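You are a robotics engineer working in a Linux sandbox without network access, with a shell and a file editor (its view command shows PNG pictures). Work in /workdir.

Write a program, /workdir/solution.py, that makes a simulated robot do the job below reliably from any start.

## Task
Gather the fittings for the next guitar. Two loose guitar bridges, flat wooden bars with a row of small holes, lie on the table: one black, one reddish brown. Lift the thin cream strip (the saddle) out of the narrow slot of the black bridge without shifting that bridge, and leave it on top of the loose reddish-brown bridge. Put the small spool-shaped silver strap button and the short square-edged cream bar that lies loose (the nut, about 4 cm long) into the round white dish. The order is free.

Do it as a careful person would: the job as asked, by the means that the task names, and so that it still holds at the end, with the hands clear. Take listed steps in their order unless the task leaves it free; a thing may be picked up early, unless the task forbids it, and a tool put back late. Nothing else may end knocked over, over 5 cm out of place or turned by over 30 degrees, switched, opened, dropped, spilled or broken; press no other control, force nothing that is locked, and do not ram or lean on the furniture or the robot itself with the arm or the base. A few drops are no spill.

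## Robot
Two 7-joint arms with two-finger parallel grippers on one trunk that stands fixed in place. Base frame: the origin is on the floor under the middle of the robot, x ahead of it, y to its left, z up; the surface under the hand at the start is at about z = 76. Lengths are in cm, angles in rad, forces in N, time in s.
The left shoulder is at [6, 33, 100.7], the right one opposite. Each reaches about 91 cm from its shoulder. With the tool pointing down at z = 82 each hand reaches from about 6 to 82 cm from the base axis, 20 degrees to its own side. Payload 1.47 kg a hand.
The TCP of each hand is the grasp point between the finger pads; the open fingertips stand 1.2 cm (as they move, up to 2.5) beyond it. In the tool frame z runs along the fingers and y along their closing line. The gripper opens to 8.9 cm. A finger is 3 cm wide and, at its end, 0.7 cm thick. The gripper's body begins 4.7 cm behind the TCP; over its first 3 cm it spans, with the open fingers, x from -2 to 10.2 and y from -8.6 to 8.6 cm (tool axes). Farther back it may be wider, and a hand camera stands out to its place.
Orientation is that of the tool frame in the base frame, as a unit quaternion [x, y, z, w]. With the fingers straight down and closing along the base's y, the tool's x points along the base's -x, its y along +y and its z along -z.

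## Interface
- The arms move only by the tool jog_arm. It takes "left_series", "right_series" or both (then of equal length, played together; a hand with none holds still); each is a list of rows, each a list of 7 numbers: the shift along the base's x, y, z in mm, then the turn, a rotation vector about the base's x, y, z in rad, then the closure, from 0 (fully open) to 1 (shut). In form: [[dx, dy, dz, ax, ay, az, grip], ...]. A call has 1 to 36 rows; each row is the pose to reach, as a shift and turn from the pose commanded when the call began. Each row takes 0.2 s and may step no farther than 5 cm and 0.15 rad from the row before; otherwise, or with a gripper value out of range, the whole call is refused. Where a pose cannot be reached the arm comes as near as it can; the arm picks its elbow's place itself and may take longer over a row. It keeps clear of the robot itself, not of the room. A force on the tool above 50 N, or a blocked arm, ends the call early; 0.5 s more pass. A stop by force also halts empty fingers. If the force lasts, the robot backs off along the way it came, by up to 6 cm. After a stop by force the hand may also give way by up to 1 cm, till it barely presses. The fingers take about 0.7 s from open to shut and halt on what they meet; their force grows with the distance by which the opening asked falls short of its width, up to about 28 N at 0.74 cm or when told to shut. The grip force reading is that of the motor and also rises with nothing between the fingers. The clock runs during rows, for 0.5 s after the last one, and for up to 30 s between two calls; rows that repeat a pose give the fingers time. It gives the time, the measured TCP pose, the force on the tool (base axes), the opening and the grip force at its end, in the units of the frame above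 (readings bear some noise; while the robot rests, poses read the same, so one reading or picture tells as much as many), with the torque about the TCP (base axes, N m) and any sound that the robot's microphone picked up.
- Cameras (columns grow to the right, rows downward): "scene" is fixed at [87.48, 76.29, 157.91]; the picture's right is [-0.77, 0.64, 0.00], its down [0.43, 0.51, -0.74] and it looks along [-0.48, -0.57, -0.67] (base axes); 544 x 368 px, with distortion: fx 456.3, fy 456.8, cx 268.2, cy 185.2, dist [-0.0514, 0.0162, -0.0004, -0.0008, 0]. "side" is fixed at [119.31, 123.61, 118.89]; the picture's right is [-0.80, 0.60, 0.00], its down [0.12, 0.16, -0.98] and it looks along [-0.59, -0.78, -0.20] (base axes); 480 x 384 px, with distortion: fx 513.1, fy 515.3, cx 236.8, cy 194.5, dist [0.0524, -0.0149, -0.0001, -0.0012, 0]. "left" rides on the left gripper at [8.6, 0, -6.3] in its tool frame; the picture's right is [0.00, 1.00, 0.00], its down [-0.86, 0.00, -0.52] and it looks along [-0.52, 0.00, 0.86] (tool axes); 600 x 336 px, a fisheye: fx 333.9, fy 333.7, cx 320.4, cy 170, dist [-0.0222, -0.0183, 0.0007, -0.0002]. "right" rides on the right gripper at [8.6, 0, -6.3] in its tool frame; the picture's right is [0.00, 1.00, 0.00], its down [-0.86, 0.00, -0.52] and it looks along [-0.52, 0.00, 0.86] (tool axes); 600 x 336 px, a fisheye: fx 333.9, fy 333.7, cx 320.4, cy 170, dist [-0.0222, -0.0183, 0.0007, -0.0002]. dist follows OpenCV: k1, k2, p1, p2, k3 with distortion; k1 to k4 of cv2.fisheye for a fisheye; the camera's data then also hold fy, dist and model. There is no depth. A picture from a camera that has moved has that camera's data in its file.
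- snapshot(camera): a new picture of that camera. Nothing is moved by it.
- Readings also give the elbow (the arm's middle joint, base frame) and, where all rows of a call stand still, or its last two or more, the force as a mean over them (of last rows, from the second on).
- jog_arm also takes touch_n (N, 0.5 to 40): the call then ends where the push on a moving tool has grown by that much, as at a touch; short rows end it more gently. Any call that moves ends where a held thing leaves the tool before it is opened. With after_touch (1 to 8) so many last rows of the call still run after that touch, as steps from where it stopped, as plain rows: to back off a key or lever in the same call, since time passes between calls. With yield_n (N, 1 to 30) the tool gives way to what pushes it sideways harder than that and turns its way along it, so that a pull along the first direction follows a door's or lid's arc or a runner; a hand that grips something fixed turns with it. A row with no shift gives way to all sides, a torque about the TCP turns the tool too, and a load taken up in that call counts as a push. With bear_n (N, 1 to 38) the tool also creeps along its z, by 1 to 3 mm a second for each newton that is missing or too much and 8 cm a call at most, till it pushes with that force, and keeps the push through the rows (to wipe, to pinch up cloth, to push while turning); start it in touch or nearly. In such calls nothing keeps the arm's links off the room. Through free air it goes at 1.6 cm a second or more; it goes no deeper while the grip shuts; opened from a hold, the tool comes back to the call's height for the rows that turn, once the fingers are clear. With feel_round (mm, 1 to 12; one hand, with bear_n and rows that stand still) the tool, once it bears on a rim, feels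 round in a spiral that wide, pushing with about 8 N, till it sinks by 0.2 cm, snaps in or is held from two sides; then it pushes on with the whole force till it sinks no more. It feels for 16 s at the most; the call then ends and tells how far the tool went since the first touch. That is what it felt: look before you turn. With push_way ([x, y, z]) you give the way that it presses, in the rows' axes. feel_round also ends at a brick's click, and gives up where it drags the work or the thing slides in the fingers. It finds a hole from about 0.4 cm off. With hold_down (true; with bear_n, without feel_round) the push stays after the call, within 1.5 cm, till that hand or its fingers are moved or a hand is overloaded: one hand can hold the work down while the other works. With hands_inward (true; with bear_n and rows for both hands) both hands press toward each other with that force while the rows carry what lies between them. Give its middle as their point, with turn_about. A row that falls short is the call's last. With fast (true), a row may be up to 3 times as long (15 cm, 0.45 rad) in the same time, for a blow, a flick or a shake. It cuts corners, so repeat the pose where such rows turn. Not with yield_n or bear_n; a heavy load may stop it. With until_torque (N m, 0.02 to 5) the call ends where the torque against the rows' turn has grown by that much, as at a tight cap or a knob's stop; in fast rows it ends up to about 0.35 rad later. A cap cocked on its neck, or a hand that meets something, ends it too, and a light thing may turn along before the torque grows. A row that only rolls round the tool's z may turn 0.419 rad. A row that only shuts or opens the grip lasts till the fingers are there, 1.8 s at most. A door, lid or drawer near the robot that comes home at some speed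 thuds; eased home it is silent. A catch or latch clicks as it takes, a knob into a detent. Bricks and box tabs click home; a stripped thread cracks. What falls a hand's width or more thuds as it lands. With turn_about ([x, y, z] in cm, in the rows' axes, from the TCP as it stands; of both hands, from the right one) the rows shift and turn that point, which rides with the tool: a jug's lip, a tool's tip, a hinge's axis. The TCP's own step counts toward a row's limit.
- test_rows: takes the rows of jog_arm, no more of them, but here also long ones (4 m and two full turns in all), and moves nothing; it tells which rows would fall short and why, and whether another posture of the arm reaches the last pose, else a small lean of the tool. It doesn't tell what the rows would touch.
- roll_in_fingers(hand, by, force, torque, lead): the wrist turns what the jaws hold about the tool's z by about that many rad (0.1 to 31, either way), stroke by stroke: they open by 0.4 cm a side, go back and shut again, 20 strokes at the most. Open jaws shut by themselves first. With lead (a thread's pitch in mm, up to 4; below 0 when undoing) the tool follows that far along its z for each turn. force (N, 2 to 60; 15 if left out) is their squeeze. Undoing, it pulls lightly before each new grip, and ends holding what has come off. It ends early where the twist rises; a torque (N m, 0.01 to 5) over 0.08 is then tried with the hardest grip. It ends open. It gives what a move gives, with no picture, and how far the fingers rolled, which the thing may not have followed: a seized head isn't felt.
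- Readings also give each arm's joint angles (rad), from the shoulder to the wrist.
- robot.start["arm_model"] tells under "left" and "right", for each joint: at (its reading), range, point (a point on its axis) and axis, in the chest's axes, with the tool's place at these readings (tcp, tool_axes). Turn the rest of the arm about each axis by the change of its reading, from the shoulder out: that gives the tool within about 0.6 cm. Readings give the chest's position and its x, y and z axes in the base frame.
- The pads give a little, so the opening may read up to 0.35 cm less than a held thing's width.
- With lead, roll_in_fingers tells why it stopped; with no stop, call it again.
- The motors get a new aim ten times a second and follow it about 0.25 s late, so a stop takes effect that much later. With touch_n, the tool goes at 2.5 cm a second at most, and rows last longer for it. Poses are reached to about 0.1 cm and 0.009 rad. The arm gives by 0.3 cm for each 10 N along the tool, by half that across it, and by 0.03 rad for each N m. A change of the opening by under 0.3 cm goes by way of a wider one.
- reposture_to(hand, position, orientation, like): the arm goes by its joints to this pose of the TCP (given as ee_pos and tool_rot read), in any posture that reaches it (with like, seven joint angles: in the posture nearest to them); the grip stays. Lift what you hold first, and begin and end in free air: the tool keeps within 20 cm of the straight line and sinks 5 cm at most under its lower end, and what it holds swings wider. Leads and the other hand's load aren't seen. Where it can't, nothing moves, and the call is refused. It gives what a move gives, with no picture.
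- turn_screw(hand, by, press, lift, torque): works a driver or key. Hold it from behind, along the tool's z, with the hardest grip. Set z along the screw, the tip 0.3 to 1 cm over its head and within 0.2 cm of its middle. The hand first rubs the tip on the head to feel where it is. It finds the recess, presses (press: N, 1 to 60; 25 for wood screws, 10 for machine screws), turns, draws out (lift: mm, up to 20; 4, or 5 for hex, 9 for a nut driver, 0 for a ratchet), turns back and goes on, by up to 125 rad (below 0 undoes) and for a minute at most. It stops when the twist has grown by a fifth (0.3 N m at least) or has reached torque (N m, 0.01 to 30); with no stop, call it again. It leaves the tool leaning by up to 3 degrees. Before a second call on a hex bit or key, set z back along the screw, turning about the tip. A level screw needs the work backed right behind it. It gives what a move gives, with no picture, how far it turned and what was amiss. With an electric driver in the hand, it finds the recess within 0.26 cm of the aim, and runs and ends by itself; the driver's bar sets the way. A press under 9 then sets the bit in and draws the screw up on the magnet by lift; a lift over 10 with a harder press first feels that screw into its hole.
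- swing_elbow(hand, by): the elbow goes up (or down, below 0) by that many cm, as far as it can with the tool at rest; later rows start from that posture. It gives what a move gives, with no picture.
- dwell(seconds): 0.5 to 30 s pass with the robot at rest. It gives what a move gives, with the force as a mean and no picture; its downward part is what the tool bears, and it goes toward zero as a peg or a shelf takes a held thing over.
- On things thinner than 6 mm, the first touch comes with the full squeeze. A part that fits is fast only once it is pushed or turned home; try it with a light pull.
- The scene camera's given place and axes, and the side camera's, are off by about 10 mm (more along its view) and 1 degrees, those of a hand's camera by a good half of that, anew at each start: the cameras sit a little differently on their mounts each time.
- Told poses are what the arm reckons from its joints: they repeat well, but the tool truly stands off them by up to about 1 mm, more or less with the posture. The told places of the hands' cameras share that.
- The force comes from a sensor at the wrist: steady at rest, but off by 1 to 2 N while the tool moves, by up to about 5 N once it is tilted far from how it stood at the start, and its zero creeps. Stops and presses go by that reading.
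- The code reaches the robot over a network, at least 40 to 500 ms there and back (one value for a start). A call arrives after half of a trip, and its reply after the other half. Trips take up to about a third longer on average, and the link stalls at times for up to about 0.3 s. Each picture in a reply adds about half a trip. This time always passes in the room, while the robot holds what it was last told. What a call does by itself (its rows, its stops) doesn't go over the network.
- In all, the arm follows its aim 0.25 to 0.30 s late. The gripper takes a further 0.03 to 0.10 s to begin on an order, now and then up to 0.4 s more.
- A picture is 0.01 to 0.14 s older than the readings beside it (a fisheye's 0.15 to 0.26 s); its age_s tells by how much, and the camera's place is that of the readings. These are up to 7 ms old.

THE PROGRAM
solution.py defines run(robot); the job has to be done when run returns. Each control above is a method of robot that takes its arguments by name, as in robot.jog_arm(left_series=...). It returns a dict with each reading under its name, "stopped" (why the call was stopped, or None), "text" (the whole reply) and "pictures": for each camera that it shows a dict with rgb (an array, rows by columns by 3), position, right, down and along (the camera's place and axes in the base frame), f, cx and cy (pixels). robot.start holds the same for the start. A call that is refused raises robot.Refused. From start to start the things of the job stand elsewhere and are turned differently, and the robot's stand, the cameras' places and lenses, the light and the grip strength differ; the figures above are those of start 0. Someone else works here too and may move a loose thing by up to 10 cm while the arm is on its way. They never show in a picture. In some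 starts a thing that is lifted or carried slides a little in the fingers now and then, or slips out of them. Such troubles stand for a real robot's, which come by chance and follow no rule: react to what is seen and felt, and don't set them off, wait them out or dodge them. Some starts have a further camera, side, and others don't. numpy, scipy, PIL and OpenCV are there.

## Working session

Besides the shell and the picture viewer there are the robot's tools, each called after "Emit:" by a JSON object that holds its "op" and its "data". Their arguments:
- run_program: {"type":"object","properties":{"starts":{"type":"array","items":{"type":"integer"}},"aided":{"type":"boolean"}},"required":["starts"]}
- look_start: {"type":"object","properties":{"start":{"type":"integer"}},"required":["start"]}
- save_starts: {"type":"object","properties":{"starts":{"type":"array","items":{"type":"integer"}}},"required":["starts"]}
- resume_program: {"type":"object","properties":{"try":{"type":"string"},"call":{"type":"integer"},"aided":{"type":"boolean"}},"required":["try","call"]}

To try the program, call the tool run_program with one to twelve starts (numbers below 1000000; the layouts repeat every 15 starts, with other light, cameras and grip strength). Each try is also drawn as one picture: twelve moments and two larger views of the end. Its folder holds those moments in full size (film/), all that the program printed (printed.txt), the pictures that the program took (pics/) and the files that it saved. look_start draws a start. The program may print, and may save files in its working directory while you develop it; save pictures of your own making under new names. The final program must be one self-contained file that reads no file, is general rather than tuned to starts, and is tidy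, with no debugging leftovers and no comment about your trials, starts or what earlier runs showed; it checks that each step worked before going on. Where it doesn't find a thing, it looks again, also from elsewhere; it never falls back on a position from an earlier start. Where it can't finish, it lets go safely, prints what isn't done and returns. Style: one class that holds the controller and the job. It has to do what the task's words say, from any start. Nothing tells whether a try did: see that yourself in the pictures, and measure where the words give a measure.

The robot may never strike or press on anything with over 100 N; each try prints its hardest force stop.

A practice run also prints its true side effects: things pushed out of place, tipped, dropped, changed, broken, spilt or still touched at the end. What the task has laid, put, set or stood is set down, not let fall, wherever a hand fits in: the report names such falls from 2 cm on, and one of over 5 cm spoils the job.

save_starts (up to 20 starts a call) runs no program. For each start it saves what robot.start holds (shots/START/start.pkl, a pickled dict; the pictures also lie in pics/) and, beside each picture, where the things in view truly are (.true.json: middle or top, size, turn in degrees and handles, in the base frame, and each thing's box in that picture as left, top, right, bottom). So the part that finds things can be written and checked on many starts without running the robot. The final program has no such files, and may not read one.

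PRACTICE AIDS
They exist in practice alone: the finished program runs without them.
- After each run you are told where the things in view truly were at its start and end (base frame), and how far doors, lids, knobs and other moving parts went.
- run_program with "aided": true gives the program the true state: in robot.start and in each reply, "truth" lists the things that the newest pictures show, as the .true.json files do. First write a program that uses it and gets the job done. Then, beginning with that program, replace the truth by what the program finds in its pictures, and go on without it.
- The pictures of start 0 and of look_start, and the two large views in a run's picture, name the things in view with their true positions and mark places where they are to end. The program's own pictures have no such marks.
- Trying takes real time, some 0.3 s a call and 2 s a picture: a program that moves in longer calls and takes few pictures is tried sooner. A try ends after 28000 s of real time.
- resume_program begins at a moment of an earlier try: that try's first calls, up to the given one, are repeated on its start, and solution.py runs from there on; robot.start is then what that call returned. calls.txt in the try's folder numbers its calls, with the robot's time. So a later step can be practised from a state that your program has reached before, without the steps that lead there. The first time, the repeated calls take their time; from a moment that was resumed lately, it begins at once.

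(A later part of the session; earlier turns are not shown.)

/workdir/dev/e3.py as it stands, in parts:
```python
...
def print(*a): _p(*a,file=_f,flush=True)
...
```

```bash
cd /workdir && sed -n 780,1101p dev/main.py
```

```text
        best = []
        for thing in sorted(found, key=lambda thing: -thing.score):
            if thing.score > LIKELY and all(distance(thing.xy, other.xy) > 2 for other in best):
                best.append(thing)
        return best

    def guesses(self, name):
        """Places to try for a thing: where it was last or where the first views show it, then fresh views."""
        last = self.known.get(name)
        hand = self.hand_for(name, last and last.xy)
        self.take_hand(hand)
        yield from [last] if last else self.candidates(name, self.overview[hand])
        for hand in [hand] if self.held else [hand, OTHER[hand]]:
            for poses in (SURVEY, WIDER_SURVEY):
                self.take_hand(hand)
                yield from self.candidates(name, self.survey(hand, poses[hand]))

    def candidates(self, name, views):
        return self.distinct([thing for view in views for thing in self.find(name, view, self.eye(view)[0], 38)])[:3]

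    def hand_for(self, name, xy):
        """The hand that reaches the thing and, if one does, also the place where it is to go."""
        if self.held:
            return self.held.hand
        usual = "left" if name in ("saddle", "rosewood") else "right"
        if xy is None:
            return usual
        goal = self.known[GOALS[name]].xy if GOALS.get(name) in self.known else xy
        return max((usual, OTHER[usual]), key=lambda hand: (self.reaches(hand, xy), self.reaches(hand, goal)))

    def yaws_for(self, hand, thing, turn):
        """Hand yaws over a thing. Beyond the bench, where tall things stand, the camera keeps to the near side."""
        if thing.yaw is None:
            return [self.easy_yaw(hand, thing.xy)]
        yaws = [thing.yaw + turn, thing.yaw + turn + np.pi]
        return [yaw for yaw in yaws if np.cos(yaw) > -0.35] if self.beyond_bench(thing.xy) else yaws

    def look_closely(self, hand, thing, turn):
        """A view from above the thing, with the hand turned so much from its length."""
        ahead, above = {"rosewood": (-1.5, 14), "lost": (0, 14), "seated": (0, 10)}.get(thing.kind, (3, 10))
        if not self.held:
            self.set_opening(hand, LOOK_OPENING)
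        self.fly(hand, *[np.r_[thing.xy + ahead * axis(yaw), thing.top + above, yaw]
                         for yaw in self.yaws_for(hand, thing, turn)])
        return self.look(hand)

    @staticmethod
    def same_place(a, b, tolerance):
        turned = a.yaw is not None and b.yaw is not None and abs(wrap(a.yaw - b.yaw, np.pi)) > 0.3
        return distance(a.xy, b.xy) < tolerance and not turned and (a.yaw is None) == (b.yaw is None)

    def locate(self, name):
        """Finds a thing and confirms it from close by. Gives the hand now over it and its view."""
        for guess in self.guesses(name):
            leads, refuted = [guess], []
            while leads and len(refuted) < 5:
                guess = leads.pop(0)
                hand = self.hand_for(name, guess.xy)
                self.take_hand(hand)
                for turn in (0, np.pi / 2):  # a pale bar on a pale ground shows better from the side
                    view = self.look_closely(hand, guess, turn)
                    found = self.find(name, view, guess.xy, 13)
                    agrees = found and self.same_place(found[0], guess, 1.8)
                    if agrees and max(found[0].score, guess.score * (name in self.handled)) > SURE:
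                        self.known[name] = found[0]
                        return hand, view
                    if guess.score < SURE or (found and found[0].score > SURE):
                        break
                refuted.append(guess)
                leads = self.distinct(leads + found)
                leads = [t for t in leads if t.score > SURE or not any(self.same_place(t, r, 1.5) for r in refuted)]
        raise LookupError(f"the {name} was not found")

    # ------------------------------------------------------------------ picking and placing

    def obstacle_heights(self, points, names):
        """How high the named things, as far as they are known, stand at these points."""
        heights = np.zeros(len(points))
        for name in self.known.keys() & names:
            thing, (half_length, half_width, height) = self.known[name], OBSTACLES[name]
            along, across = abs(placed([0, 0, -(thing.yaw or 0)], np.array(points) - thing.xy)[0].T)
            if name == "dish":
                along = across = np.hypot(along, across)
            heights = np.maximum(heights, height * ((along < half_length) & (across < half_width)))
        return heights

    def choose_grip(self, hand, item):
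        """Across the middle if there is room; else nearer to an end or end to end, and away from grips that missed.

        A flat strip that may lie on paper is best taken end to end, and gently, or the fingers ride over it.
        """
        thing = self.known[item]
        gentle = thing.kind == "flat" and thing.on_wood < 0.5
        length, width = BUTTON if item == "button" else BARS[thing.kind][:2]
        if thing.kind == "seated":
            ways = [(0.0, width, length, 0.0)]
        elif thing.yaw is None:
            ways = [(turn, width, width, 0.0) for turn in np.linspace(-1.2, 1.2, 5)]
        else:
            ways = [(turn, span, extent, shift * max(1.3, extent / 2 + 0.4)) for shift in np.linspace(-1, 1, 9)
                    for turn, span, extent in ((0.0, width, length), (np.pi / 2, length, width))]
        ground = self.obstacle_heights([thing.xy], ("rosewood", "ebony"))[0]
        grips = []
        for turn, span, extent, shift in ways:
            yaw = turn + (self.aim[hand][3] if thing.yaw is None else thing.yaw)
            opening = span + (1.0 if thing.kind == "seated" or span > width else 1.4)
            xy = thing.xy + shift * axis(yaw)
            tips = [(x, side * (opening / 2 + y)) for x in (-1.5, 0, 1.5) for side in (-1, 1) for y in (0, 0.9)]
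            beside = self.obstacle_heights(placed(np.r_[xy, yaw], tips)[0], OBSTACLES.keys() - {item})
            cost = 0.3 * abs(shift) + abs(turn - gentle * np.pi / 2) + 20 * (not self.reaches(hand, xy))
            cost += 10 * (beside.max() > ground) + beside.max() + 10 * beside.mean()
            for miss in self.misses[item]:
                cost += 2 * np.exp(-(distance(xy, miss) / 2) ** 2) * np.cos(yaw - miss[3]) ** 2
            grips.append(SimpleNamespace(xy=xy, yaw=yaw, turn=turn, span=span, opening=opening, ground=ground,
                                         overhang=extent / 2 + abs(shift), gentle=gentle, cost=cost))
        return min(grips, key=lambda grip: grip.cost)

    def line_up(self, hand, item, grip):
        """Hovers with the thing between the fingers; a last look sets the line on which they close."""
        thing = self.known[item]
        near_dish = "dish" in self.known and distance(thing.xy, self.known["dish"].xy) < 10
        z = max(thing.top + 2.0, TABLE + (DISH_HEIGHT + 0.6) * near_dish) + fingertip(grip.opening)
        yaws = [grip.yaw] if thing.yaw is None else self.yaws_for(hand, thing, grip.turn)
        self.set_opening(hand, grip.opening)
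        self.fly(hand, *[np.r_[grip.xy, z, yaw] for yaw in yaws])
        view, xy, yaw = self.look(hand), grip.xy, self.aim[hand][3]
        where = (thing.xy, 1.5, thing.base - TABLE)
        found = self.find_button(view, *where) if item == "button" else self.find_bars(view, thing.kind, *where)
        found = [t for t in found if t.score > 0.25 and self.same_place(t, thing, 0.7)]
        if not found and item not in self.doubted:  # if it is seen at the same place once more, it is only hidden
            self.doubted.add(item)
            raise RuntimeError("it is no longer under the hand")
        if found and (thing.yaw is None or not grip.turn):
            again, across = max(found, key=lambda t: t.score), axis(yaw + np.pi / 2)
            xy = xy + across * ((again.xy - thing.xy) @ across)
            yaw += 0 if item == "button" else wrap(again.yaw - yaw, np.pi)
        self.glide(hand, np.r_[xy, z, yaw])
        self.misses[item].append(self.aim[hand])
        if distance(self.aim[hand], xy) > 0.3:
            raise RuntimeError("it lies out of reach")

    def pick(self, hand, item):
        thing, grip = self.known[item], self.choose_grip(hand, item)
        self.line_up(hand, item, grip)
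        seated, tip = thing.kind == "seated", fingertip(grip.opening)
        expected = (thing.base if seated else TABLE) + tip
        z = self.feel_down(hand, expected)
        leeway = 0.8 if grip.gentle else min(thing.top - thing.base + 0.2, 1.1)
        if z is None or z > expected + grip.ground + leeway:
            raise RuntimeError("the fingers did not come down beside it")
        stretch = fingertip(np.clip(1.76, grip.span, grip.opening)) - tip  # the closing fingers reach farther
        gap = 0.02 if item == "saddle" else 0.08
        self.jog(hand, [self.aim[hand] + (0, 0, stretch + gap, 0)])
        squeeze, tolerance = (0.3, 0.2) if grip.gentle else (1.6, 0.85)  # a firm squeeze may roll a bar over
        self.set_opening(hand, grip.span - squeeze, wait=True)
        if self.opening(hand) < 0.15 or abs(self.opening(hand) - grip.span) > tolerance:
            self.set_opening(hand, grip.opening, wait=True)
            raise RuntimeError("the fingers did not close on it")

        self.handled.add(item)
        self.doubted.discard(item)
        self.misses[item].clear()
        below = gap + (0.55 if seated else 0)
        self.held = SimpleNamespace(
            item=item, hand=hand, thing=thing, width=self.opening(hand), turn=grip.turn, overhang=grip.overhang,
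            below=below, drop=fingertip(grip.span) + below, ahead=(thing.xy - grip.xy) @ axis(self.aim[hand][3]))
        self.rise(hand, self.aim[hand][2] + 0.8, speed=0.2)
        self.set_opening(hand, 0)
        self.rise(hand, TABLE + CARRY_GAP + self.held.drop, speed=1.0)
        if seated:
            self.known["ebony"] = thing
            view = self.look(hand)
            if self.hole_row(view, thing, self.aim[hand][2] - z) > self.hole_row(view, thing) + 0.5:
                self.feel_down(hand, z)
                self.release(thing.base)
                raise LookupError("the black bridge comes up with the saddle")

    def carry(self, xy, yaws, short_by):
        """Takes the load, low over the table, till the hand is so much short of xy."""
        held = self.held
        z = TABLE + CARRY_GAP + held.drop
        corners = self.carry_route(held.hand, xy, avoid_dish=GOALS[held.item] != "dish")
        options = [np.r_[xy - short_by * axis(yaw), z, yaw] for yaw in yaws]
        self.travel(held.hand, options, lambda pose: [np.r_[corner, z] for corner in corners], speed=1.5)

    def release(self, base):
        held, self.held = self.held, None
        hand, height = held.hand, held.thing.top - held.thing.base
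        kind = "upright" if held.thing.kind == "seated" else held.thing.kind
        x, y, z, yaw = self.aim[hand]
        self.known[held.item] = SimpleNamespace(kind=kind, xy=(x, y) + held.ahead * axis(yaw), yaw=yaw + held.turn,
                                                base=base, top=base + height, score=0)
        self.set_opening(hand, self.opening(hand) + (1.0 if held.item == "saddle" else 0.45), wait=True)
        self.rise(hand, max(z + 2, TABLE + 7.5), speed=0.7)

    def set_down(self, xy, yaw, base, leeway):
        """Lowers the load till it rests and lets go; not if it meets something more than leeway too high."""
        held = self.held
        hand, expected = held.hand, base + held.drop
        travel_z = self.aim[hand][2]
        self.glide(hand, np.r_[xy - held.ahead * axis(yaw), travel_z, yaw], speed=1.0)
        z = self.feel_down(hand, expected)
        if z is not None and held.item == "saddle" and expected + 0.3 < z < expected + 2:
            z = self.feel_down(hand, expected, force=8)  # rights a strip that has tilted in the fingers
        if z is None or z > expected + leeway:
            self.rise(hand, travel_z, speed=1.0)
            return False
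        self.release(base)
        return True

    def set_aside(self, hands):
        """Puts the load on a free part of the bench, to be taken again with a better grip or by the other hand."""
        hand = self.held.hand
        for _ in range(3):
            xy = self.free_spot(self.aim[hand], hands)
            self.carry(xy, [self.easy_yaw(hand, xy)], self.held.ahead)
            if self.set_down(xy, self.aim[hand][3], TABLE, 0.8):
                return
            self.known[f"obstacle {len(self.known)}"] = SimpleNamespace(xy=xy, yaw=None)
        raise RuntimeError("no free place to put it")

    def place_in(self, goal):
        """Where and along which line the load is to lie; in the dish, the two parts go side by side."""
        if self.held.item == "saddle":
            return goal.xy, goal.yaw + self.held.turn
        side = next(iter(self.in_dish.values()), self.easy_yaw(self.held.hand, goal.xy) + np.pi / 2)
        return goal.xy + (0.5 if self.held.item == "nut" else 0.3) * axis(side), side - np.pi / 2

    def place(self):
        item, hand = self.held.item, self.held.hand
        name = GOALS[item]
        base, leeway = (TABLE + DISH_FLOOR, 1.7) if name == "dish" else (TABLE + ROSEWOOD_TOP, 0.8)
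        fits = item == "saddle" or (self.held.width < 2.6 and abs(self.held.ahead) < 0.6)
        refusals, sighting = 0, None
        for _ in range(8):
            goal = self.known[name]
            if not fits or refusals > 1 or not self.reaches(hand, goal.xy):
                break
            xy, yaw = self.place_in(goal)
            self.carry(xy, [yaw, yaw + np.pi], short_by=3.0 if name == "rosewood" else 0.0)
            found = self.find(name, self.look(hand), goal.xy, 12)
            if found and (found[0].score > SURE or self.same_place(found[0], goal, 1.2)):
                self.known[name] = found[0]
            else:
                self.locate(name)
            earlier, sighting = sighting, self.known[name]
            if earlier and self.same_place(sighting, earlier, 0.5):  # two looks in a row agree: it is at rest
                xy, yaw = self.place_in(sighting)
                if self.set_down(xy, self.aim[hand][3] + wrap(yaw - self.aim[hand][3], np.pi), base, leeway):
                    return
                refusals += 1
        self.set_aside([hand] if self.reaches(hand, self.known[name].xy) else HANDS)

    # ------------------------------------------------------------------ the job

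    def arrived(self, item):
        """Looks whether the item lies where it is to end."""
        _, view = self.locate(GOALS[item])
        goal = self.known[GOALS[item]]
        if GOALS[item] == "dish":
            self.in_dish = self.dish_contents(view, goal)
            return item in self.in_dish
        for thing in [t for kind in ("upright", "flat") for t in self.find_bars(view, kind, goal.xy, 3, ROSEWOOD_TOP)]:
            ends = placed(np.r_[thing.xy, thing.yaw], [(-3.4, 0), (3.4, 0)])[0] - goal.xy
            if thing.score > SURE and (abs(placed([0, 0, -goal.yaw], ends)) < (6.5, 1.7)).all():
                return True
        return False

    def let_go(self):
        """Sets down whatever is still held: on a free place or, failing that, where the hand is."""
        if self.held:
            with suppress(RuntimeError, self.robot.Refused):
                self.set_aside([self.held.hand])
        if self.held:
            self.feel_down(self.held.hand, TABLE + self.held.drop)
            self.release(TABLE)

    def deliver(self, item):
        name = GOALS[item]
        for attempts_left in range(15, -1, -1):
            try:
                if self.held:
                    self.set_aside([self.held.hand])
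                if name not in self.known:
                    self.locate(name)
                if item in self.handled and self.arrived(item):
                    return True
                if attempts_left:
                    hand, _ = self.locate(item)
                    self.pick(hand, item)
                    self.place()
            except (RuntimeError, self.robot.Refused) as trouble:
                print(f"{item}: {trouble}; trying again")
            except LookupError as trouble:
                print(f"{item}: {trouble}")
                break
        return False

    def run(self):
        done = dict.fromkeys(GOALS, False)
        try:
            self.take_hand("right")
            for name in ("dish", "rosewood", "nut", "button"):
                for thing in self.candidates(name, self.overview["right"])[:1]:
                    self.known[name] = thing
            for item in ("nut", "button", "saddle", "nut", "button"):  # the dish is checked again at the end
                done[item] = self.deliver(item)
                self.let_go()
        except Exception as trouble:  # whatever it was, the hands are still cleared
            print(f"stopped: {trouble!r}")
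        for step in (self.let_go, lambda: self.park("left"), lambda: self.park("right")):
            try:
                step()
            except (RuntimeError, self.robot.Refused) as trouble:
                print(f"while clearing the hands: {trouble}")
        undone = [f"the {item} is not {'in the dish' if GOALS[item] == 'dish' else 'on the rosewood bridge'}"
                  for item in GOALS if not done[item]]
        print("Not done: " + "; ".join(undone) if undone else "All three fittings are in place.")


def run(robot):
    FittingsJob(robot).run()
```

```bash
cd /workdir && cat dev/x_paper.py; cat dev/build.sh; cat dev/wrap.py; for s in 33 36 42; do echo "=== $s"; grep -E "GRIP|PICKFAIL|DROPPED|Not done|saddle" runs/027_start$s/dev.txt | cut -c1-220 | head -70; done
```

```text
class Dev(Dev):
    def choose_grip(self,hand,item):
        g=super().choose_grip(hand,item); t=self.T['bone saddle']; k=self.known[item]
        dbg('GRIP',k.kind,'wood %.2f'%k.on_wood,'gentle',g.gentle,'turn %.1f'%g.turn,'shift %.1f'%distance(g.xy,k.xy),'| z',t['centre'][2],'tilt',t['tilt'],'err %.2f'%distance(k.xy,t['centre'])); return g
    def run(self):
        h='left'; self.take_hand(h); self.locate('rosewood')
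        self.locate('saddle'); self.pick(h,'saddle')
        slot=self.known['ebony'].xy; spot=slot+(-6,-11)
        rng=np.random.default_rng(int(self.robot.start['pictures']['right']['f']*100)); out=[]
        for k in range(5):
            xy=spot+rng.uniform(-2.5,2.5,2); held=self.held
            yaw=self.aim[h][3]+wrap(-0.6-rng.uniform(0,1.4)-held.turn-self.aim[h][3],np.pi)
            try: self.fly(h,np.r_[xy,TABLE+CARRY_GAP+held.drop,yaw],np.r_[xy,TABLE+CARRY_GAP+held.drop,yaw+np.pi])
            except RuntimeError as e: dbg('fly',e)
            if self.held:
                self.held=None; self.set_opening(h,held.width+1.5,wait=True)
                self.known['saddle']=SimpleNamespace(kind='lost',xy=self.aim[h][:2],yaw=None,top=TABLE+.5,score=0)
            dbg('DROPPED'); self.guesses=lambda name:[self.known[name]]
            for n in range(1,9):
                try:
                    self.locate('saddle'); self.pick(h,'saddle'); break
                except (RuntimeError,self.robot.Refused) as e:
                    if self.held: break
                except LookupError: n=-n; break
            out.append(n if self.held else 'FAIL%d'%n)
            if not self.held: break
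        print('attempts',out)
        if self.held: self.let_go()
#!/bin/bash
cd /workdir
python3 - "$@" <<'P'
import sys
w=open('dev/wrap.py').read()
if len(sys.argv)>1: w=w.replace('#EXTRA',open(sys.argv[1]).read())
open('solution.py','w').write(open('dev/main.py').read()+w)
P
python3 -c "import ast;ast.parse(open('/workdir/solution.py').read())"


# ---------------- development wrapper
import pickle, sys, time, traceback
_f = open('dev.txt', 'w')
NAMES = {'nut': 'bone nut', 'saddle': 'bone saddle', 'rosewood': 'rosewood bridge', 'dish': 'glue dish', 'button': 'strap button', 'ebony': 'ebony bridge'}
np.set_printoptions(suppress=True, precision=2, linewidth=200)
def dbg(*a): print(*a, file=_f, flush=True)
class Dev(FittingsJob):
    log, T = [], {}
    def t(self): return '%6.1f' % self.state['time_s']
    def note(self, r):
        for t in r.get('truth', []):
            if t['name'] in NAMES.values():
                o = self.T.get(t['name'])
                if o and np.linalg.norm(np.subtract(o['centre'], t['centre'])) > 0.25:
                    dbg(self.t(), '   TRUTH', t['name'], o['centre'], o['yaw'], '->', t['centre'], t['yaw'], t['tilt'])
                self.T[t['name']] = t
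    def look(self, hand):
        r = self.robot.snapshot(camera=hand); self.note(r)
        tag = sys._getframe(1).f_code.co_name
        v = self.make_view(hand, r['pictures'][hand], self.opening(hand)); v.n = len(self.log); v.truth = dict(self.T)
        self.log.append(dict(tag=tag, hand=hand, pic=r['pictures'][hand], truth=dict(self.T), width=self.opening(hand), tcp=self.state[hand + '_ee_pos'],
                             held=self.held, fix=dict(self.camera_fix), cast={h: c.copy() for h, c in self.colour_cast.items()}, known=dict(self.known)))
        dbg(self.t(), 'look', v.n, tag, hand, self.aim[hand], 'q', np.array(self.state[hand + '_joint angles'])[[0, 1, 2, 6]], 'w', self.opening(hand))
        return v
    def err(self, name, f, view):
        o = '%s %.2f %s' % (f.kind, f.score, f.xy)
        t = view.truth.get(NAMES[name])
        if t:
            a = np.radians(t['yaw']); d = f.xy - t['centre'][:2]
            o += ' err(%+.2f,%+.2f%s)' % (d @ axis(a), d @ axis(a + np.pi / 2), '' if f.yaw is None else ',%.1f' % np.degrees(wrap(f.yaw - a, np.pi)))
        return o
    def find(self, name, view, centre, half):
        F = super().find(name, view, centre, half)
        dbg('         find', name, view.n, ' | '.join(self.err(name, f, view) for f in F[:2] if f is F[0] or f.score > 0.3))
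        return F
    def find_bars(self, view, kind, centre, half, base=0.0):
        F = super().find_bars(view, kind, centre, half, base)
        if np.max(half) < 5: dbg('         bars', kind, ' | '.join(self.err('nut' if 'nut' in kind else 'saddle', f, view) for f in F[:2]))
        return F
    def find_button(self, view, centre, half, base=0.0):
        F = super().find_button(view, centre, half, base)
        if np.max(half) < 5: dbg('         button', ' | '.join(self.err('button', f, view) for f in sorted(F, key=lambda f: -f.score)[:2]))
        return F
    def hole_row(self, *a):
        r = super().hole_row(*a)
        if sys._getframe(1).f_code.co_name == 'pick': dbg('         holes %.2f' % r)
        return r
    def matching_rays(self, views, search):
        r = super().matching_rays(views, search); self.counts.append(len(r[0])); return r
    def calibrate(self, views):
        self.counts = []; super().calibrate(views); h = views[0].hand; fr = self.finger_rays(views)
        dbg(self.t(), 'CALIB', h, self.camera_fix[h] * [1, 1, 1, 57.3, 57.3, 57.3], self.counts, None if fr is None else self.finger_errors(views[0], fr, self.camera_fix[h]))
    def feel_down(self, hand, expected, force=TOUCH):
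        z = super().feel_down(hand, expected, force)
        dbg(self.t(), 'touch', sys._getframe(1).f_code.co_name, self.aim[hand], 'off', None if z is None else round(z - expected, 2)); return z
    def reposture(self, hand, pose):
        dbg(self.t(), 'REPOSTURE', hand, pose); super().reposture(hand, pose)
    def jog(self, hand, poses, touch=None):
        try: return super().jog(hand, poses, touch)
        except Exception as e:
            dbg(self.t(), 'JOGFAIL', repr(e), [f.name for f in traceback.extract_stack()[-6:-1]], poses[-1], self.aim[hand], self.state[hand + '_joint angles']); raise
    def pick(self, hand, item):
        try: super().pick(hand, item)
        except Exception as e: dbg(self.t(), 'PICKFAIL', item, repr(e), self.opening(hand)); raise
        dbg(self.t(), 'HELD', item, self.held.width)
    def set_opening(self, hand, width, wait=False):
        super().set_opening(hand, width, wait)
        if wait and width < self.opening(hand) - 0.1 or width <= 0 and wait: dbg('         closed', self.opening(hand))
    def arrived(self, item):
        r = super().arrived(item); dbg(self.t(), 'ARRIVED', item, r); return r
    def set_aside(self, hands):
        dbg(self.t(), 'SET ASIDE', hands); super().set_aside(hands)
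#EXTRA
def run(robot):
    j = Dev(robot); j.note(robot.start)
    try: j.run()
    finally:
        dbg(j.t(), 'END', time.process_time())
        pickle.dump(dict(log=j.log, start=robot.start, bench=j.bench), open('log.pkl', 'wb'))
=== 33
         find saddle 0 seated 0.69 [74.2  15.49] err(-0.11,+0.16,0.1)
         find saddle 1 seated 0.85 [74.31 15.48] err(-0.00,+0.21,0.3)
         find saddle 2 
         find saddle 3 
         find saddle 5 seated 0.92 [74.41 15.12] err(+0.27,-0.04,0.3)
GRIP seated wood 0.01 gentle False turn 0.0 shift 0.0 | z 77.1 tilt 0 err 0.27
  57.3    TRUTH bone saddle [74.2, 15.3, 77.1] -33.0 -> [74.2, 15.3, 80.9] -33.0 3
  57.3 HELD saddle 0.29
DROPPED
  64.8    TRUTH bone saddle [74.2, 15.3, 80.9] -33.0 -> [69.0, 5.7, 76.4] -98.0 90
         find saddle 8 flat 0.71 [69.14  5.84] err(-0.16,+0.12,0.2)
         find saddle 9 flat 0.71 [69.17  5.82] err(-0.14,+0.15,0.3)
GRIP flat wood 0.00 gentle True turn 1.6 shift 0.0 | z 76.4 tilt 90 err 0.21
  91.9 HELD saddle 7.2
DROPPED
  98.3    TRUTH bone saddle [69.0, 5.7, 76.4] -98.0 -> [69.3, 4.7, 76.4] -67.0 90
         find saddle 11 flat 0.70 [69.26  4.65] err(+0.03,-0.05,0.7)
         find saddle 12 
         find saddle 13 flat 0.72 [69.54  4.56] err(+0.22,+0.17,0.8)
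GRIP flat wood 0.00 gentle True turn 1.6 shift 0.0 | z 76.4 tilt 90 err 0.28
 137.6 PICKFAIL saddle RuntimeError('the fingers did not close on it') 8.16
 151.3    TRUTH bone saddle [69.3, 4.7, 76.4] -67.0 -> [67.1, 3.3, 76.2] -86.0 94
         find saddle 15 flat 0.42 [67.16  3.09] err(+0.21,+0.04,0.0)
         find saddle 16 flat 0.72 [67.21  3.34] err(-0.03,+0.11,0.1)
         find saddle 17 flat 0.70 [67.37  3.23] err(+0.09,+0.26,0.5)
GRIP flat wood 0.00 gentle True turn 1.6 shift 0.3 | z 76.2 tilt 94 err 0.28
 188.8 HELD saddle 7.2
DROPPED
 194.5    TRUTH bone saddle [67.1, 3.3, 76.2] -86.0 -> [68.8, 2.4, 76.3] -94.0 92
         find saddle 19 flat 0.69 [68.8   2.35] err(+0.05,+0.00,-0.2)
         find saddle 20 flat 0.70 [69.06  2.32] err(+0.06,+0.27,0.9)
GRIP flat wood 0.00 gentle True turn 1.6 shift 0.0 | z 76.3 tilt 92 err 0.28
 217.6 PICKFAIL saddle RuntimeError('it slipped out of the fingers') 0.0
         find saddle 22 flat 0.70 [68.92  2.43] err(+0.07,+0.03,-0.9)
         find saddle 23 flat 0.70 [69.04  2.29] err(+0.20,+0.15,0.0)
GRIP flat wood 0.00 gentle True turn 1.6 shift 0.0 | z 76.4 tilt 92 err 0.25
 241.7 PICKFAIL saddle RuntimeError('the fingers did not close on it') 8.26
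 247.5    TRUTH bone saddle [68.9, 2.5, 76.4] -93.0 -> [69.0, 1.5, 76.3] -94.0 90
         find saddle 25 flat 0.72 [69.09  1.43] err(+0.07,+0.09,0.7)
GRIP flat wood 0.00 gentle True turn 1.6 shift 1.0 | z 76.3 tilt 90 err 0.11
 263.4 PICKFAIL saddle RuntimeError('the fingers did not close on it') 8.16
         find saddle 27 flat 0.72 [69.3   1.25] err(+0.13,+0.31,-0.3)
GRIP flat wood 0.00 gentle True turn 0.0 shift 0.0 | z 76.3 tilt 90 err 0.34
 281.6 HELD saddle 0.93
DROPPED
 286.7    TRUTH bone saddle [69.0, 1.4, 76.3] -93.0 -> [66.6, 4.2, 76.2] -112.0 95
         find saddle 29 flat 0.80 [66.63  4.02] err(+0.16,+0.10,0.9)
         find saddle 30 flat 0.78 [66.75  4.07] err(+0.07,+0.19,0.8)
GRIP flat wood 0.06 gentle True turn 1.6 shift 0.0 | z 76.2 tilt 95 err 0.20
 305.8 PICKFAIL saddle RuntimeError('it slipped out of the fingers') 0.0
 309.0    TRUTH bone saddle [66.6, 4.2, 76.2] -112.0 -> [66.3, 3.6, 76.2] -111.0 92
         find saddle 32 flat 0.80 [66.32  3.55] err(+0.04,+0.04,0.5)
         find saddle 33 flat 0.79 [66.47  3.42] err(+0.11,+0.23,0.7)
GRIP flat wood 0.05 gentle True turn 1.6 shift 0.0 | z 76.2 tilt 92 err 0.25
 329.5 PICKFAIL saddle RuntimeError('the fingers did not close on it') 8.26
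         find saddle 35 flat 0.80 [66.4   3.37] err(+0.14,+0.27,0.1)
GRIP flat wood 0.11 gentle True turn 0.0 shift 0.0 | z 76.2 tilt 92 err 0.31
 347.1 PICKFAIL saddle RuntimeError('the fingers did not close on it') 2.24
         find saddle 37 flat 0.80 [66.3   3.25] err(+0.23,+0.09,0.1)
GRIP flat wood 0.06 gentle True turn 1.6 shift 1.3 | z 76.2 tilt 92 err 0.25
 363.4 PICKFAIL saddle RuntimeError('the fingers did not close on it') 8.19
         find saddle 39 flat 0.78 [66.57  3.18] err(+0.05,+0.20,0.7)
GRIP flat wood 0.06 gentle True turn 1.6 shift 1.3 | z 76.1 tilt 90 err 0.20
 384.8 PICKFAIL saddle RuntimeError('the fingers did not close on it') 8.16
         find saddle 41 
         find saddle 42 flat 0.36 [66.31  3.41] err(-0.07,-0.12,0.6)
GRIP flat wood 0.06 gentle True turn 0.0 shift 3.0 | z 76.1 tilt 90 err 0.14
 417.1 PICKFAIL saddle RuntimeError('the fingers did not close on it') 2.3
 418.8    TRUTH bone saddle [66.4, 3.3, 76.1] -111.0 -> [66.1, 3.4, 76.1] -108.0 90
         find saddle 44 flat 0.43 [66.25  3.2 ] err(+0.14,+0.20,0.4)
=== 36
         find saddle 0 seated 0.88 [74.12 20.21] err(-0.02,-0.12,-0.3)
         find saddle 1 seated 0.95 [74.14 20.2 ] err(+0.00,-0.12,-0.1)
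         find saddle 2 
         find saddle 3 
         find saddle 5 seated 0.93 [74.23 20.19] err(+0.08,-0.08,-0.3)
GRIP seated wood 0.01 gentle False turn 0.0 shift 0.0 | z 77.1 tilt 0 err 0.12
  62.3    TRUTH bone saddle [74.2, 20.3, 77.1] -33.0 -> [74.2, 20.2, 80.9] -33.0 2
  62.3 HELD saddle 0.28
DROPPED
  71.6    TRUTH bone saddle [74.2, 20.2, 80.9] -33.0 -> [69.5, 10.5, 76.7] -99.0 0
         find saddle 8 upright 0.65 [69.45 10.49] err(+0.02,-0.05,0.1)
         find saddle 9 upright 0.44 [69.44 10.48] err(+0.03,-0.05,0.4)
GRIP upright wood 0.00 gentle False turn 0.0 shift 0.0 | z 76.7 tilt 0 err 0.06
  92.5 HELD saddle 0.28
DROPPED
 100.1    TRUTH bone saddle [69.5, 10.5, 76.7] -99.0 -> [69.3, 9.8, 76.7] -66.0 0
         find saddle 11 upright 0.63 [69.1  10.08] err(-0.34,-0.07,0.1)
         find saddle 12 upright 0.58 [69.22  9.7 ] err(+0.06,-0.11,0.4)
GRIP upright wood 0.00 gentle False turn 0.0 shift 0.0 | z 76.7 tilt 0 err 0.13
 121.1 HELD saddle 0.28
DROPPED
 127.6    TRUTH bone saddle [69.3, 9.8, 76.7] -66.0 -> [68.5, 7.6, 76.7] -93.0 3
         find saddle 14 upright 0.72 [68.45  7.45] err(+0.15,-0.04,-0.1) | upright 0.38 [71.11  5.1 ] err(+2.36,+2.74,-64.9)
         find saddle 15 upright 0.72 [68.48  7.35] err(+0.25,-0.01,0.1)
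GRIP upright wood 0.00 gentle False turn 0.0 shift 0.0 | z 76.7 tilt 3 err 0.25
 148.6 HELD saddle 0.28
DROPPED
 154.9    TRUTH bone saddle [68.5, 7.6, 76.7] -93.0 -> [66.5, 9.2, 76.5] -112.0 2
         find saddle 17 upright 0.80 [66.48  9.29] err(-0.07,-0.05,0.6)
         find saddle 18 upright 0.77 [66.43  9.14] err(+0.08,-0.04,0.7)
GRIP upright wood 0.00 gentle False turn 0.0 shift 0.0 | z 76.5 tilt 2 err 0.09
 183.9 HELD saddle 0.28
DROPPED
 192.7    TRUTH bone saddle [66.5, 9.2, 76.5] -112.0 -> [65.8, 7.4, 76.2] -52.0 93
         find saddle 20 flat 0.76 [65.86  7.27] err(+0.14,-0.03,-0.5)
         find saddle 21 flat 0.69 [65.72  7.47] err(-0.10,-0.02,-0.5)
GRIP flat wood 0.16 gentle True turn 1.6 shift 0.0 | z 76.2 tilt 93 err 0.11
 230.3 PICKFAIL saddle RuntimeError('the fingers did not close on it') 8.2
         find saddle 23 flat 0.77 [65.69  7.45] err(-0.11,-0.06,-0.5)
GRIP flat wood 0.16 gentle True turn 0.0 shift 0.0 | z 76.2 tilt 93 err 0.12
 257.3 PICKFAIL saddle RuntimeError('the fingers did not close on it') 2.33
         find saddle 25 flat 0.77 [65.49  7.48] err(-0.06,-0.09,-0.4) | upright 0.38 [70.41  4.7 ] err(+5.43,+1.24,66.4)
GRIP flat wood 0.22 gentle True turn 1.6 shift 1.3 | z 76.2 tilt 92 err 0.11
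 284.7 PICKFAIL saddle RuntimeError('the fingers did not close on it') 8.25
         find saddle 27 flat 0.77 [65.5   7.44] err(-0.04,-0.11,-0.3) | upright 0.37 [70.38  4.66] err(+5.43,+1.18,66.9)
GRIP flat wood 0.22 gentle True turn 1.6 shift 1.3 | z 76.2 tilt 92 err 0.12
 310.5 PICKFAIL saddle RuntimeError('the fingers did not close on it') 8.2
         find saddle 29 flat 0.77 [65.38  7.47] err(-0.07,-0.10,0.3) | upright 0.36 [70.43  4.72] err(+5.48,+1.42,68.6)
GRIP flat wood 0.29 gentle True turn 0.0 shift 3.0 | z 76.2 tilt 92 err 0.12
 343.8 PICKFAIL saddle RuntimeError('the fingers did not close on it') 2.33
 346.9    TRUTH bone saddle [65.5, 7.5, 76.2] -44.0 -> [65.8, 7.7, 76.2] -48.0 92
         find saddle 31 flat 0.73 [65.73  7.67] err(-0.03,-0.08,0.4)
GRIP flat wood 0.17 gentle True turn 0.0 shift 3.0 | z 76.2 tilt 92 err 0.08
 360.3 PICKFAIL saddle RuntimeError('the fingers did not close on it') 2.33
 362.6    TRUTH bone saddle [65.8, 7.7, 76.2] -48.0 -> [66.2, 8.2, 76.2] -50.0 91
         find saddle 33 flat 0.71 [66.03  8.16] err(-0.08,-0.16,0.6) | upright 0.36 [70.14  4.51] err(+5.36,+0.65,74.6)
GRIP flat wood 0.15 gentle True turn 1.6 shift 1.3 | z 76.2 tilt 91 err 0.18
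 388.1 PICKFAIL saddle RuntimeError('the fingers did not close on it') 8.15
         find saddle 35 flat 0.68 [66.11  8.09] err(-0.11,-0.15,1.2)
GRIP flat wood 0.15 gentle True turn 0.0 shift 1.0 | z 76.2 tilt 90 err 0.19
 406.2 PICKFAIL saddle RuntimeError('it is no longer under the hand') 2.25
=== 42
         find saddle 0 seated 0.86 [69.28 10.29] err(+0.07,+0.03,-0.6)
         find saddle 1 seated 0.82 [69.2  10.38] err(-0.05,+0.07,-0.2)
         find saddle 2 
         find saddle 3 
         find saddle 5 seated 0.92 [69.32 10.14] err(+0.19,-0.07,-0.4)
GRIP seated wood 0.01 gentle False turn 0.0 shift 0.0 | z 77.1 tilt 0 err 0.20
  59.8    TRUTH bone saddle [69.2, 10.3, 77.1] -33.0 -> [69.2, 10.3, 80.9] -33.0 2
  59.8 HELD saddle 0.28
DROPPED
  68.3    TRUTH bone saddle [69.2, 10.3, 80.9] -33.0 -> [64.6, 0.4, 76.7] -98.0 0
         find saddle 8 upright 0.43 [64.66  0.65] err(-0.26,+0.02,-0.3) | flat 0.43 [58.33  9.65] err(-8.28,-7.49,6.2)
         find saddle 9 upright 0.61 [64.69  0.56] err(-0.17,+0.06,-0.2) | flat 0.39 [58.46  7.54] err(-6.22,-7.07,7.5)
GRIP upright wood 0.00 gentle False turn 0.0 shift 0.0 | z 76.7 tilt 0 err 0.18
  86.8 HELD saddle 0.28
DROPPED
  93.5    TRUTH bone saddle [64.6, 0.4, 76.7] -98.0 -> [64.3, -0.4, 76.7] -66.0 0
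         find saddle 11 upright 0.51 [64.3  -0.21] err(-0.17,+0.07,0.0) | upright 0.39 [75.27  9.83] err(-4.88,+14.18,-0.6)
         find saddle 12 
         find saddle 13 upright 0.39 [64.38 -0.2 ] err(-0.15,+0.15,-0.3)
         find saddle 14 
```

```bash
cd /workdir && for s in 33 36; do echo "=== $s"; grep -E "GRIP|PICKFAIL|DROPPED|closed|touch|HELD|TRUTH bone s" runs/027_start$s/dev.txt | cut -c1-160 | tail -52; done; ls runs | grep 027
```

```text
=== 33
         closed 7.2
  91.9 HELD saddle 7.2
DROPPED
  98.3    TRUTH bone saddle [69.0, 5.7, 76.4] -98.0 -> [69.3, 4.7, 76.4] -67.0 90
GRIP flat wood 0.00 gentle True turn 1.6 shift 0.0 | z 76.4 tilt 90 err 0.28
 134.8 touch pick [69.54  4.56 77.74 -5.87] off 0.26
 137.6 PICKFAIL saddle RuntimeError('the fingers did not close on it') 8.16
 151.3    TRUTH bone saddle [69.3, 4.7, 76.4] -67.0 -> [67.1, 3.3, 76.2] -86.0 94
GRIP flat wood 0.00 gentle True turn 1.6 shift 0.3 | z 76.2 tilt 94 err 0.28
 183.9 touch pick [67.04  3.2  77.59 -6.2 ] off 0.11
         closed 7.2
 188.8 HELD saddle 7.2
DROPPED
 194.5    TRUTH bone saddle [67.1, 3.3, 76.2] -86.0 -> [68.8, 2.4, 76.3] -94.0 92
GRIP flat wood 0.00 gentle True turn 1.6 shift 0.0 | z 76.3 tilt 92 err 0.28
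 212.6 touch pick [69.06  2.32 77.85 -6.34] off 0.37
         closed 7.2
 217.6 PICKFAIL saddle RuntimeError('it slipped out of the fingers') 0.0
GRIP flat wood 0.00 gentle True turn 1.6 shift 0.0 | z 76.4 tilt 92 err 0.25
 238.8 touch pick [69.04  2.29 77.86 -6.33] off 0.38
 241.7 PICKFAIL saddle RuntimeError('the fingers did not close on it') 8.26
 247.5    TRUTH bone saddle [68.9, 2.5, 76.4] -93.0 -> [69.0, 1.5, 76.3] -94.0 90
GRIP flat wood 0.00 gentle True turn 1.6 shift 1.0 | z 76.3 tilt 90 err 0.11
 260.6 touch pick [70.06  1.37 77.88 -6.34] off 0.4
 263.4 PICKFAIL saddle RuntimeError('the fingers did not close on it') 8.16
GRIP flat wood 0.00 gentle True turn 0.0 shift 0.0 | z 76.3 tilt 90 err 0.34
 276.7 touch pick [69.16  1.26 78.72 -4.77] off 0.21
         closed 0.93
 281.6 HELD saddle 0.93
DROPPED
 286.7    TRUTH bone saddle [69.0, 1.4, 76.3] -93.0 -> [66.6, 4.2, 76.2] -112.0 95
GRIP flat wood 0.06 gentle True turn 1.6 shift 0.0 | z 76.2 tilt 95 err 0.20
 300.9 touch pick [66.75  4.07 77.74 -6.65] off 0.26
         closed 7.1
 305.8 PICKFAIL saddle RuntimeError('it slipped out of the fingers') 0.0
 309.0    TRUTH bone saddle [66.6, 4.2, 76.2] -112.0 -> [66.3, 3.6, 76.2] -111.0 92
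GRIP flat wood 0.05 gentle True turn 1.6 shift 0.0 | z 76.2 tilt 92 err 0.25
 326.7 touch pick [66.47  3.42 77.79 -6.64] off 0.31
 329.5 PICKFAIL saddle RuntimeError('the fingers did not close on it') 8.26
GRIP flat wood 0.11 gentle True turn 0.0 shift 0.0 | z 76.2 tilt 92 err 0.31
 344.2 touch pick [66.25  3.43 78.83 -5.07] off 0.32
 347.1 PICKFAIL saddle RuntimeError('the fingers did not close on it') 2.24
GRIP flat wood 0.06 gentle True turn 1.6 shift 1.3 | z 76.2 tilt 92 err 0.25
 360.5 touch pick [65.08  3.72 77.53 -6.65] off 0.05
 363.4 PICKFAIL saddle RuntimeError('the fingers did not close on it') 8.19
GRIP flat wood 0.06 gentle True turn 1.6 shift 1.3 | z 76.1 tilt 90 err 0.20
 381.9 touch pick [67.79  2.73 77.82 -6.64] off 0.34
 384.8 PICKFAIL saddle RuntimeError('the fingers did not close on it') 8.16
GRIP flat wood 0.06 gentle True turn 0.0 shift 3.0 | z 76.1 tilt 90 err 0.14
 409.4 touch pick [67.44  6.19 78.88 -5.1 ] off 0.37
 417.1 PICKFAIL saddle RuntimeError('the fingers did not close on it') 2.3
 418.8    TRUTH bone saddle [66.4, 3.3, 76.1] -111.0 -> [66.1, 3.4, 76.1] -108.0 90
=== 36
  62.3 HELD saddle 0.28
DROPPED
  71.6    TRUTH bone saddle [74.2, 20.2, 80.9] -33.0 -> [69.5, 10.5, 76.7] -99.0 0
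GRIP upright wood 0.00 gentle False turn 0.0 shift 0.0 | z 76.7 tilt 0 err 0.06
  86.7 touch pick [69.44 10.48 78.9  -1.72] off 0.38
         closed 0.28
  92.5 HELD saddle 0.28
DROPPED
 100.1    TRUTH bone saddle [69.5, 10.5, 76.7] -99.0 -> [69.3, 9.8, 76.7] -66.0 0
GRIP upright wood 0.00 gentle False turn 0.0 shift 0.0 | z 76.7 tilt 0 err 0.13
 115.2 touch pick [69.25  9.71 78.88 -1.15] off 0.36
         closed 0.28
 121.1 HELD saddle 0.28
DROPPED
 127.6    TRUTH bone saddle [69.3, 9.8, 76.7] -66.0 -> [68.5, 7.6, 76.7] -93.0 3
GRIP upright wood 0.00 gentle False turn 0.0 shift 0.0 | z 76.7 tilt 3 err 0.25
 143.0 touch pick [68.43  7.35 78.89 -1.64] off 0.37
         closed 0.28
 148.6 HELD saddle 0.28
DROPPED
 154.9    TRUTH bone saddle [68.5, 7.6, 76.7] -93.0 -> [66.5, 9.2, 76.5] -112.0 2
GRIP upright wood 0.00 gentle False turn 0.0 shift 0.0 | z 76.5 tilt 2 err 0.09
 178.1 touch pick [66.39  9.16 78.86 -5.09] off 0.34
         closed 0.28
 183.9 HELD saddle 0.28
DROPPED
 192.7    TRUTH bone saddle [66.5, 9.2, 76.5] -112.0 -> [65.8, 7.4, 76.2] -52.0 93
GRIP flat wood 0.16 gentle True turn 1.6 shift 0.0 | z 76.2 tilt 93 err 0.11
 226.5 touch pick [65.72  7.47 77.61 -5.63] off 0.13
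 230.3 PICKFAIL saddle RuntimeError('the fingers did not close on it') 8.2
GRIP flat wood 0.16 gentle True turn 0.0 shift 0.0 | z 76.2 tilt 93 err 0.12
 253.8 touch pick [65.7   7.46 78.65 -0.92] off 0.14
 257.3 PICKFAIL saddle RuntimeError('the fingers did not close on it') 2.33
GRIP flat wood 0.22 gentle True turn 1.6 shift 1.3 | z 76.2 tilt 92 err 0.11
 280.5 touch pick [64.6   6.53 77.62 -5.47] off 0.14
 284.7 PICKFAIL saddle RuntimeError('the fingers did not close on it') 8.25
GRIP flat wood 0.22 gentle True turn 1.6 shift 1.3 | z 76.2 tilt 92 err 0.12
 307.0 touch pick [66.39  8.39 77.68  0.82] off 0.2
 310.5 PICKFAIL saddle RuntimeError('the fingers did not close on it') 8.2
GRIP flat wood 0.29 gentle True turn 0.0 shift 3.0 | z 76.2 tilt 92 err 0.12
 335.5 touch pick [63.2   9.54 78.63  5.52] off 0.12
 343.8 PICKFAIL saddle RuntimeError('the fingers did not close on it') 2.33
 346.9    TRUTH bone saddle [65.5, 7.5, 76.2] -44.0 -> [65.8, 7.7, 76.2] -48.0 92
GRIP flat wood 0.17 gentle True turn 0.0 shift 3.0 | z 76.2 tilt 92 err 0.08
 356.6 touch pick [67.74  5.44 78.71  5.45] off 0.2
 360.3 PICKFAIL saddle RuntimeError('the fingers did not close on it') 2.33
 362.6    TRUTH bone saddle [65.8, 7.7, 76.2] -48.0 -> [66.2, 8.2, 76.2] -50.0 91
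GRIP flat wood 0.15 gentle True turn 1.6 shift 1.3 | z 76.2 tilt 91 err 0.18
 384.5 touch pick [67.01  9.   77.64  0.71] off 0.16
 388.1 PICKFAIL saddle RuntimeError('the fingers did not close on it') 8.15
GRIP flat wood 0.15 gentle True turn 0.0 shift 1.0 | z 76.2 tilt 90 err 0.19
 406.2 PICKFAIL saddle RuntimeError('it is no longer under the hand') 2.25
022_start7027
027_start32
027_start33
027_start36
027_start42
027_start46
027_start47
```

```bash
cd /workdir && cat runs/023_start129013/calls.txt | cut -c1-150 | head -160; cat dev/pics.py
```

```text
1 0.2 s test_rows
2 6.6 s jog_arm
3 7.0 s test_rows
4 10.7 s jog_arm
5 11.0 s snapshot
6 11.5 s test_rows
7 14.6 s jog_arm
8 14.9 s snapshot
9 17.4 s jog_arm
10 19.6 s reposture_to
11 20.9 s jog_arm
12 21.3 s snapshot
13 21.8 s test_rows
14 25.8 s jog_arm
15 26.1 s snapshot
16 39.6 s test_rows
17 45.3 s jog_arm
18 45.6 s snapshot
19 46.4 s test_rows
20 48.1 s jog_arm
21 48.5 s snapshot
22 50.0 s jog_arm
23 54.2 s jog_arm
24 55.3 s jog_arm
25 56.5 s jog_arm
26 58.2 s jog_arm
27 59.9 s jog_arm
28 60.2 s test_rows
29 65.1 s jog_arm
30 65.4 s snapshot
31 66.0 s test_rows
32 67.3 s jog_arm
33 67.7 s snapshot
34 69.3 s jog_arm
35 74.0 s jog_arm
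36 75.5 s jog_arm
37 77.6 s jog_arm
38 77.9 s test_rows
39 79.6 s jog_arm
40 79.9 s snapshot
41 82.9 s test_rows
42 91.0 s jog_arm
43 95.7 s jog_arm
44 96.0 s snapshot
45 96.5 s test_rows
46 99.6 s jog_arm
47 99.9 s snapshot
48 100.5 s test_rows
49 104.6 s jog_arm
50 104.9 s snapshot
51 105.5 s test_rows
52 109.6 s jog_arm
53 109.9 s snapshot
54 113.7 s jog_arm
55 116.0 s reposture_to
56 117.3 s jog_arm
57 117.6 s snapshot
58 118.2 s test_rows
59 121.7 s jog_arm
60 122.0 s snapshot
61 122.5 s test_rows
62 125.4 s jog_arm
63 125.7 s snapshot
64 126.3 s test_rows
65 131.3 s jog_arm
66 131.7 s snapshot
67 134.0 s test_rows
68 142.1 s jog_arm
69 143.6 s jog_arm
70 143.9 s snapshot
71 144.7 s test_rows
72 146.4 s jog_arm
73 146.7 s snapshot
74 148.2 s jog_arm
75 152.9 s jog_arm
76 154.0 s jog_arm
77 155.3 s jog_arm
78 156.9 s jog_arm
79 158.6 s jog_arm
80 159.0 s test_rows
81 165.7 s jog_arm
82 166.0 s snapshot
83 166.7 s test_rows
84 168.0 s jog_arm
85 168.3 s snapshot
86 169.9 s jog_arm
87 173.6 s jog_arm
88 175.1 s jog_arm
89 176.3 s jog_arm
90 178.4 s jog_arm
91 178.8 s test_rows
92 180.4 s jog_arm
93 180.8 s snapshot
94 182.4 s jog_arm
95 182.8 s test_rows
96 186.8 s jog_arm
97 187.2 s test_rows
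98 195.3 s jog_arm
99 203.2 s jog_arm
100 203.5 s snapshot
101 204.0 s test_rows
102 207.3 s jog_arm
103 207.6 s snapshot
104 208.1 s test_rows
105 212.2 s jog_arm
106 212.5 s snapshot
107 213.1 s test_rows
108 217.9 s jog_arm
109 218.3 s snapshot
110 224.7 s test_rows
111 229.6 s jog_arm
112 230.0 s snapshot
113 231.2 s test_rows
114 232.8 s jog_arm
115 233.2 s snapshot
116 234.7 s jog_arm
117 238.7 s jog_arm
118 239.8 s jog_arm
119 241.1 s jog_arm
120 242.8 s jog_arm
121 244.4 s jog_arm
122 244.8 s snapshot
123 245.3 s test_rows
124 252.6 s jog_arm
125 253.0 s snapshot
126 253.9 s test_rows
127 255.2 s jog_arm
128 255.5 s snapshot
129 257.8 s jog_arm
130 262.5 s jog_arm
131 263.8 s jog_arm
132 265.9 s jog_arm
133 266.2 s test_rows
134 268.1 s jog_arm
135 268.4 s snapshot
136 270.2 s jog_arm
137 270.6 s test_rows
138 276.6 s jog_arm
139 277.0 s test_rows
140 281.5 s jog_arm
141 281.9 s snapshot
142 282.6 s test_rows
143 283.9 s jog_arm
144 284.2 s snapshot
145 285.9 s jog_arm
146 286.2 s test_rows
147 290.3 s jog_arm
import sys,glob
from PIL import Image, ImageDraw
d,lo,hi=sys.argv[1],int(sys.argv[2]),int(sys.argv[3]); cols=int(sys.argv[4]) if len(sys.argv)>4 else 4
ns=[f for f in sorted(glob.glob(f'runs/{d}/pics/*.png')) if lo<=int(f.split('/')[-1].split('_')[0])<=hi]
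W=1600//cols; H=W*336//600
m=Image.new('RGB',(W*cols,H*((len(ns)+cols-1)//cols)))
for k,n in enumerate(ns):
    im=Image.open(n).convert('RGB').resize((W,H)); ImageDraw.Draw(im).text((4,4),n.split('/')[-1],fill='yellow'); m.paste(im,(k%cols*W,k//cols*H))
m.save('/tmp/m.png'); print(len(ns))
```

```bash
cd /workdir && cp dev/main.py dev/main_v5.py && cp dev/main.py solution.py && md5sum solution.py && awk 'length>120' solution.py | wc -l && python3 -m pyflakes solution.py 2>&1 | head; grep -nE "open\(|pickle|truth" solution.py; python3 -c "print([n%15 for n in (210000,223501,237002,250503,264004,277505,291006,304507,318008,331509,345010,358511)])"
```

```text
381f12e964c846d3b6313e06507eb71d  solution.py
0
python3.13: No module named pyflakes
[0, 1, 2, 3, 4, 5, 6, 7, 8, 9, 10, 11]
```

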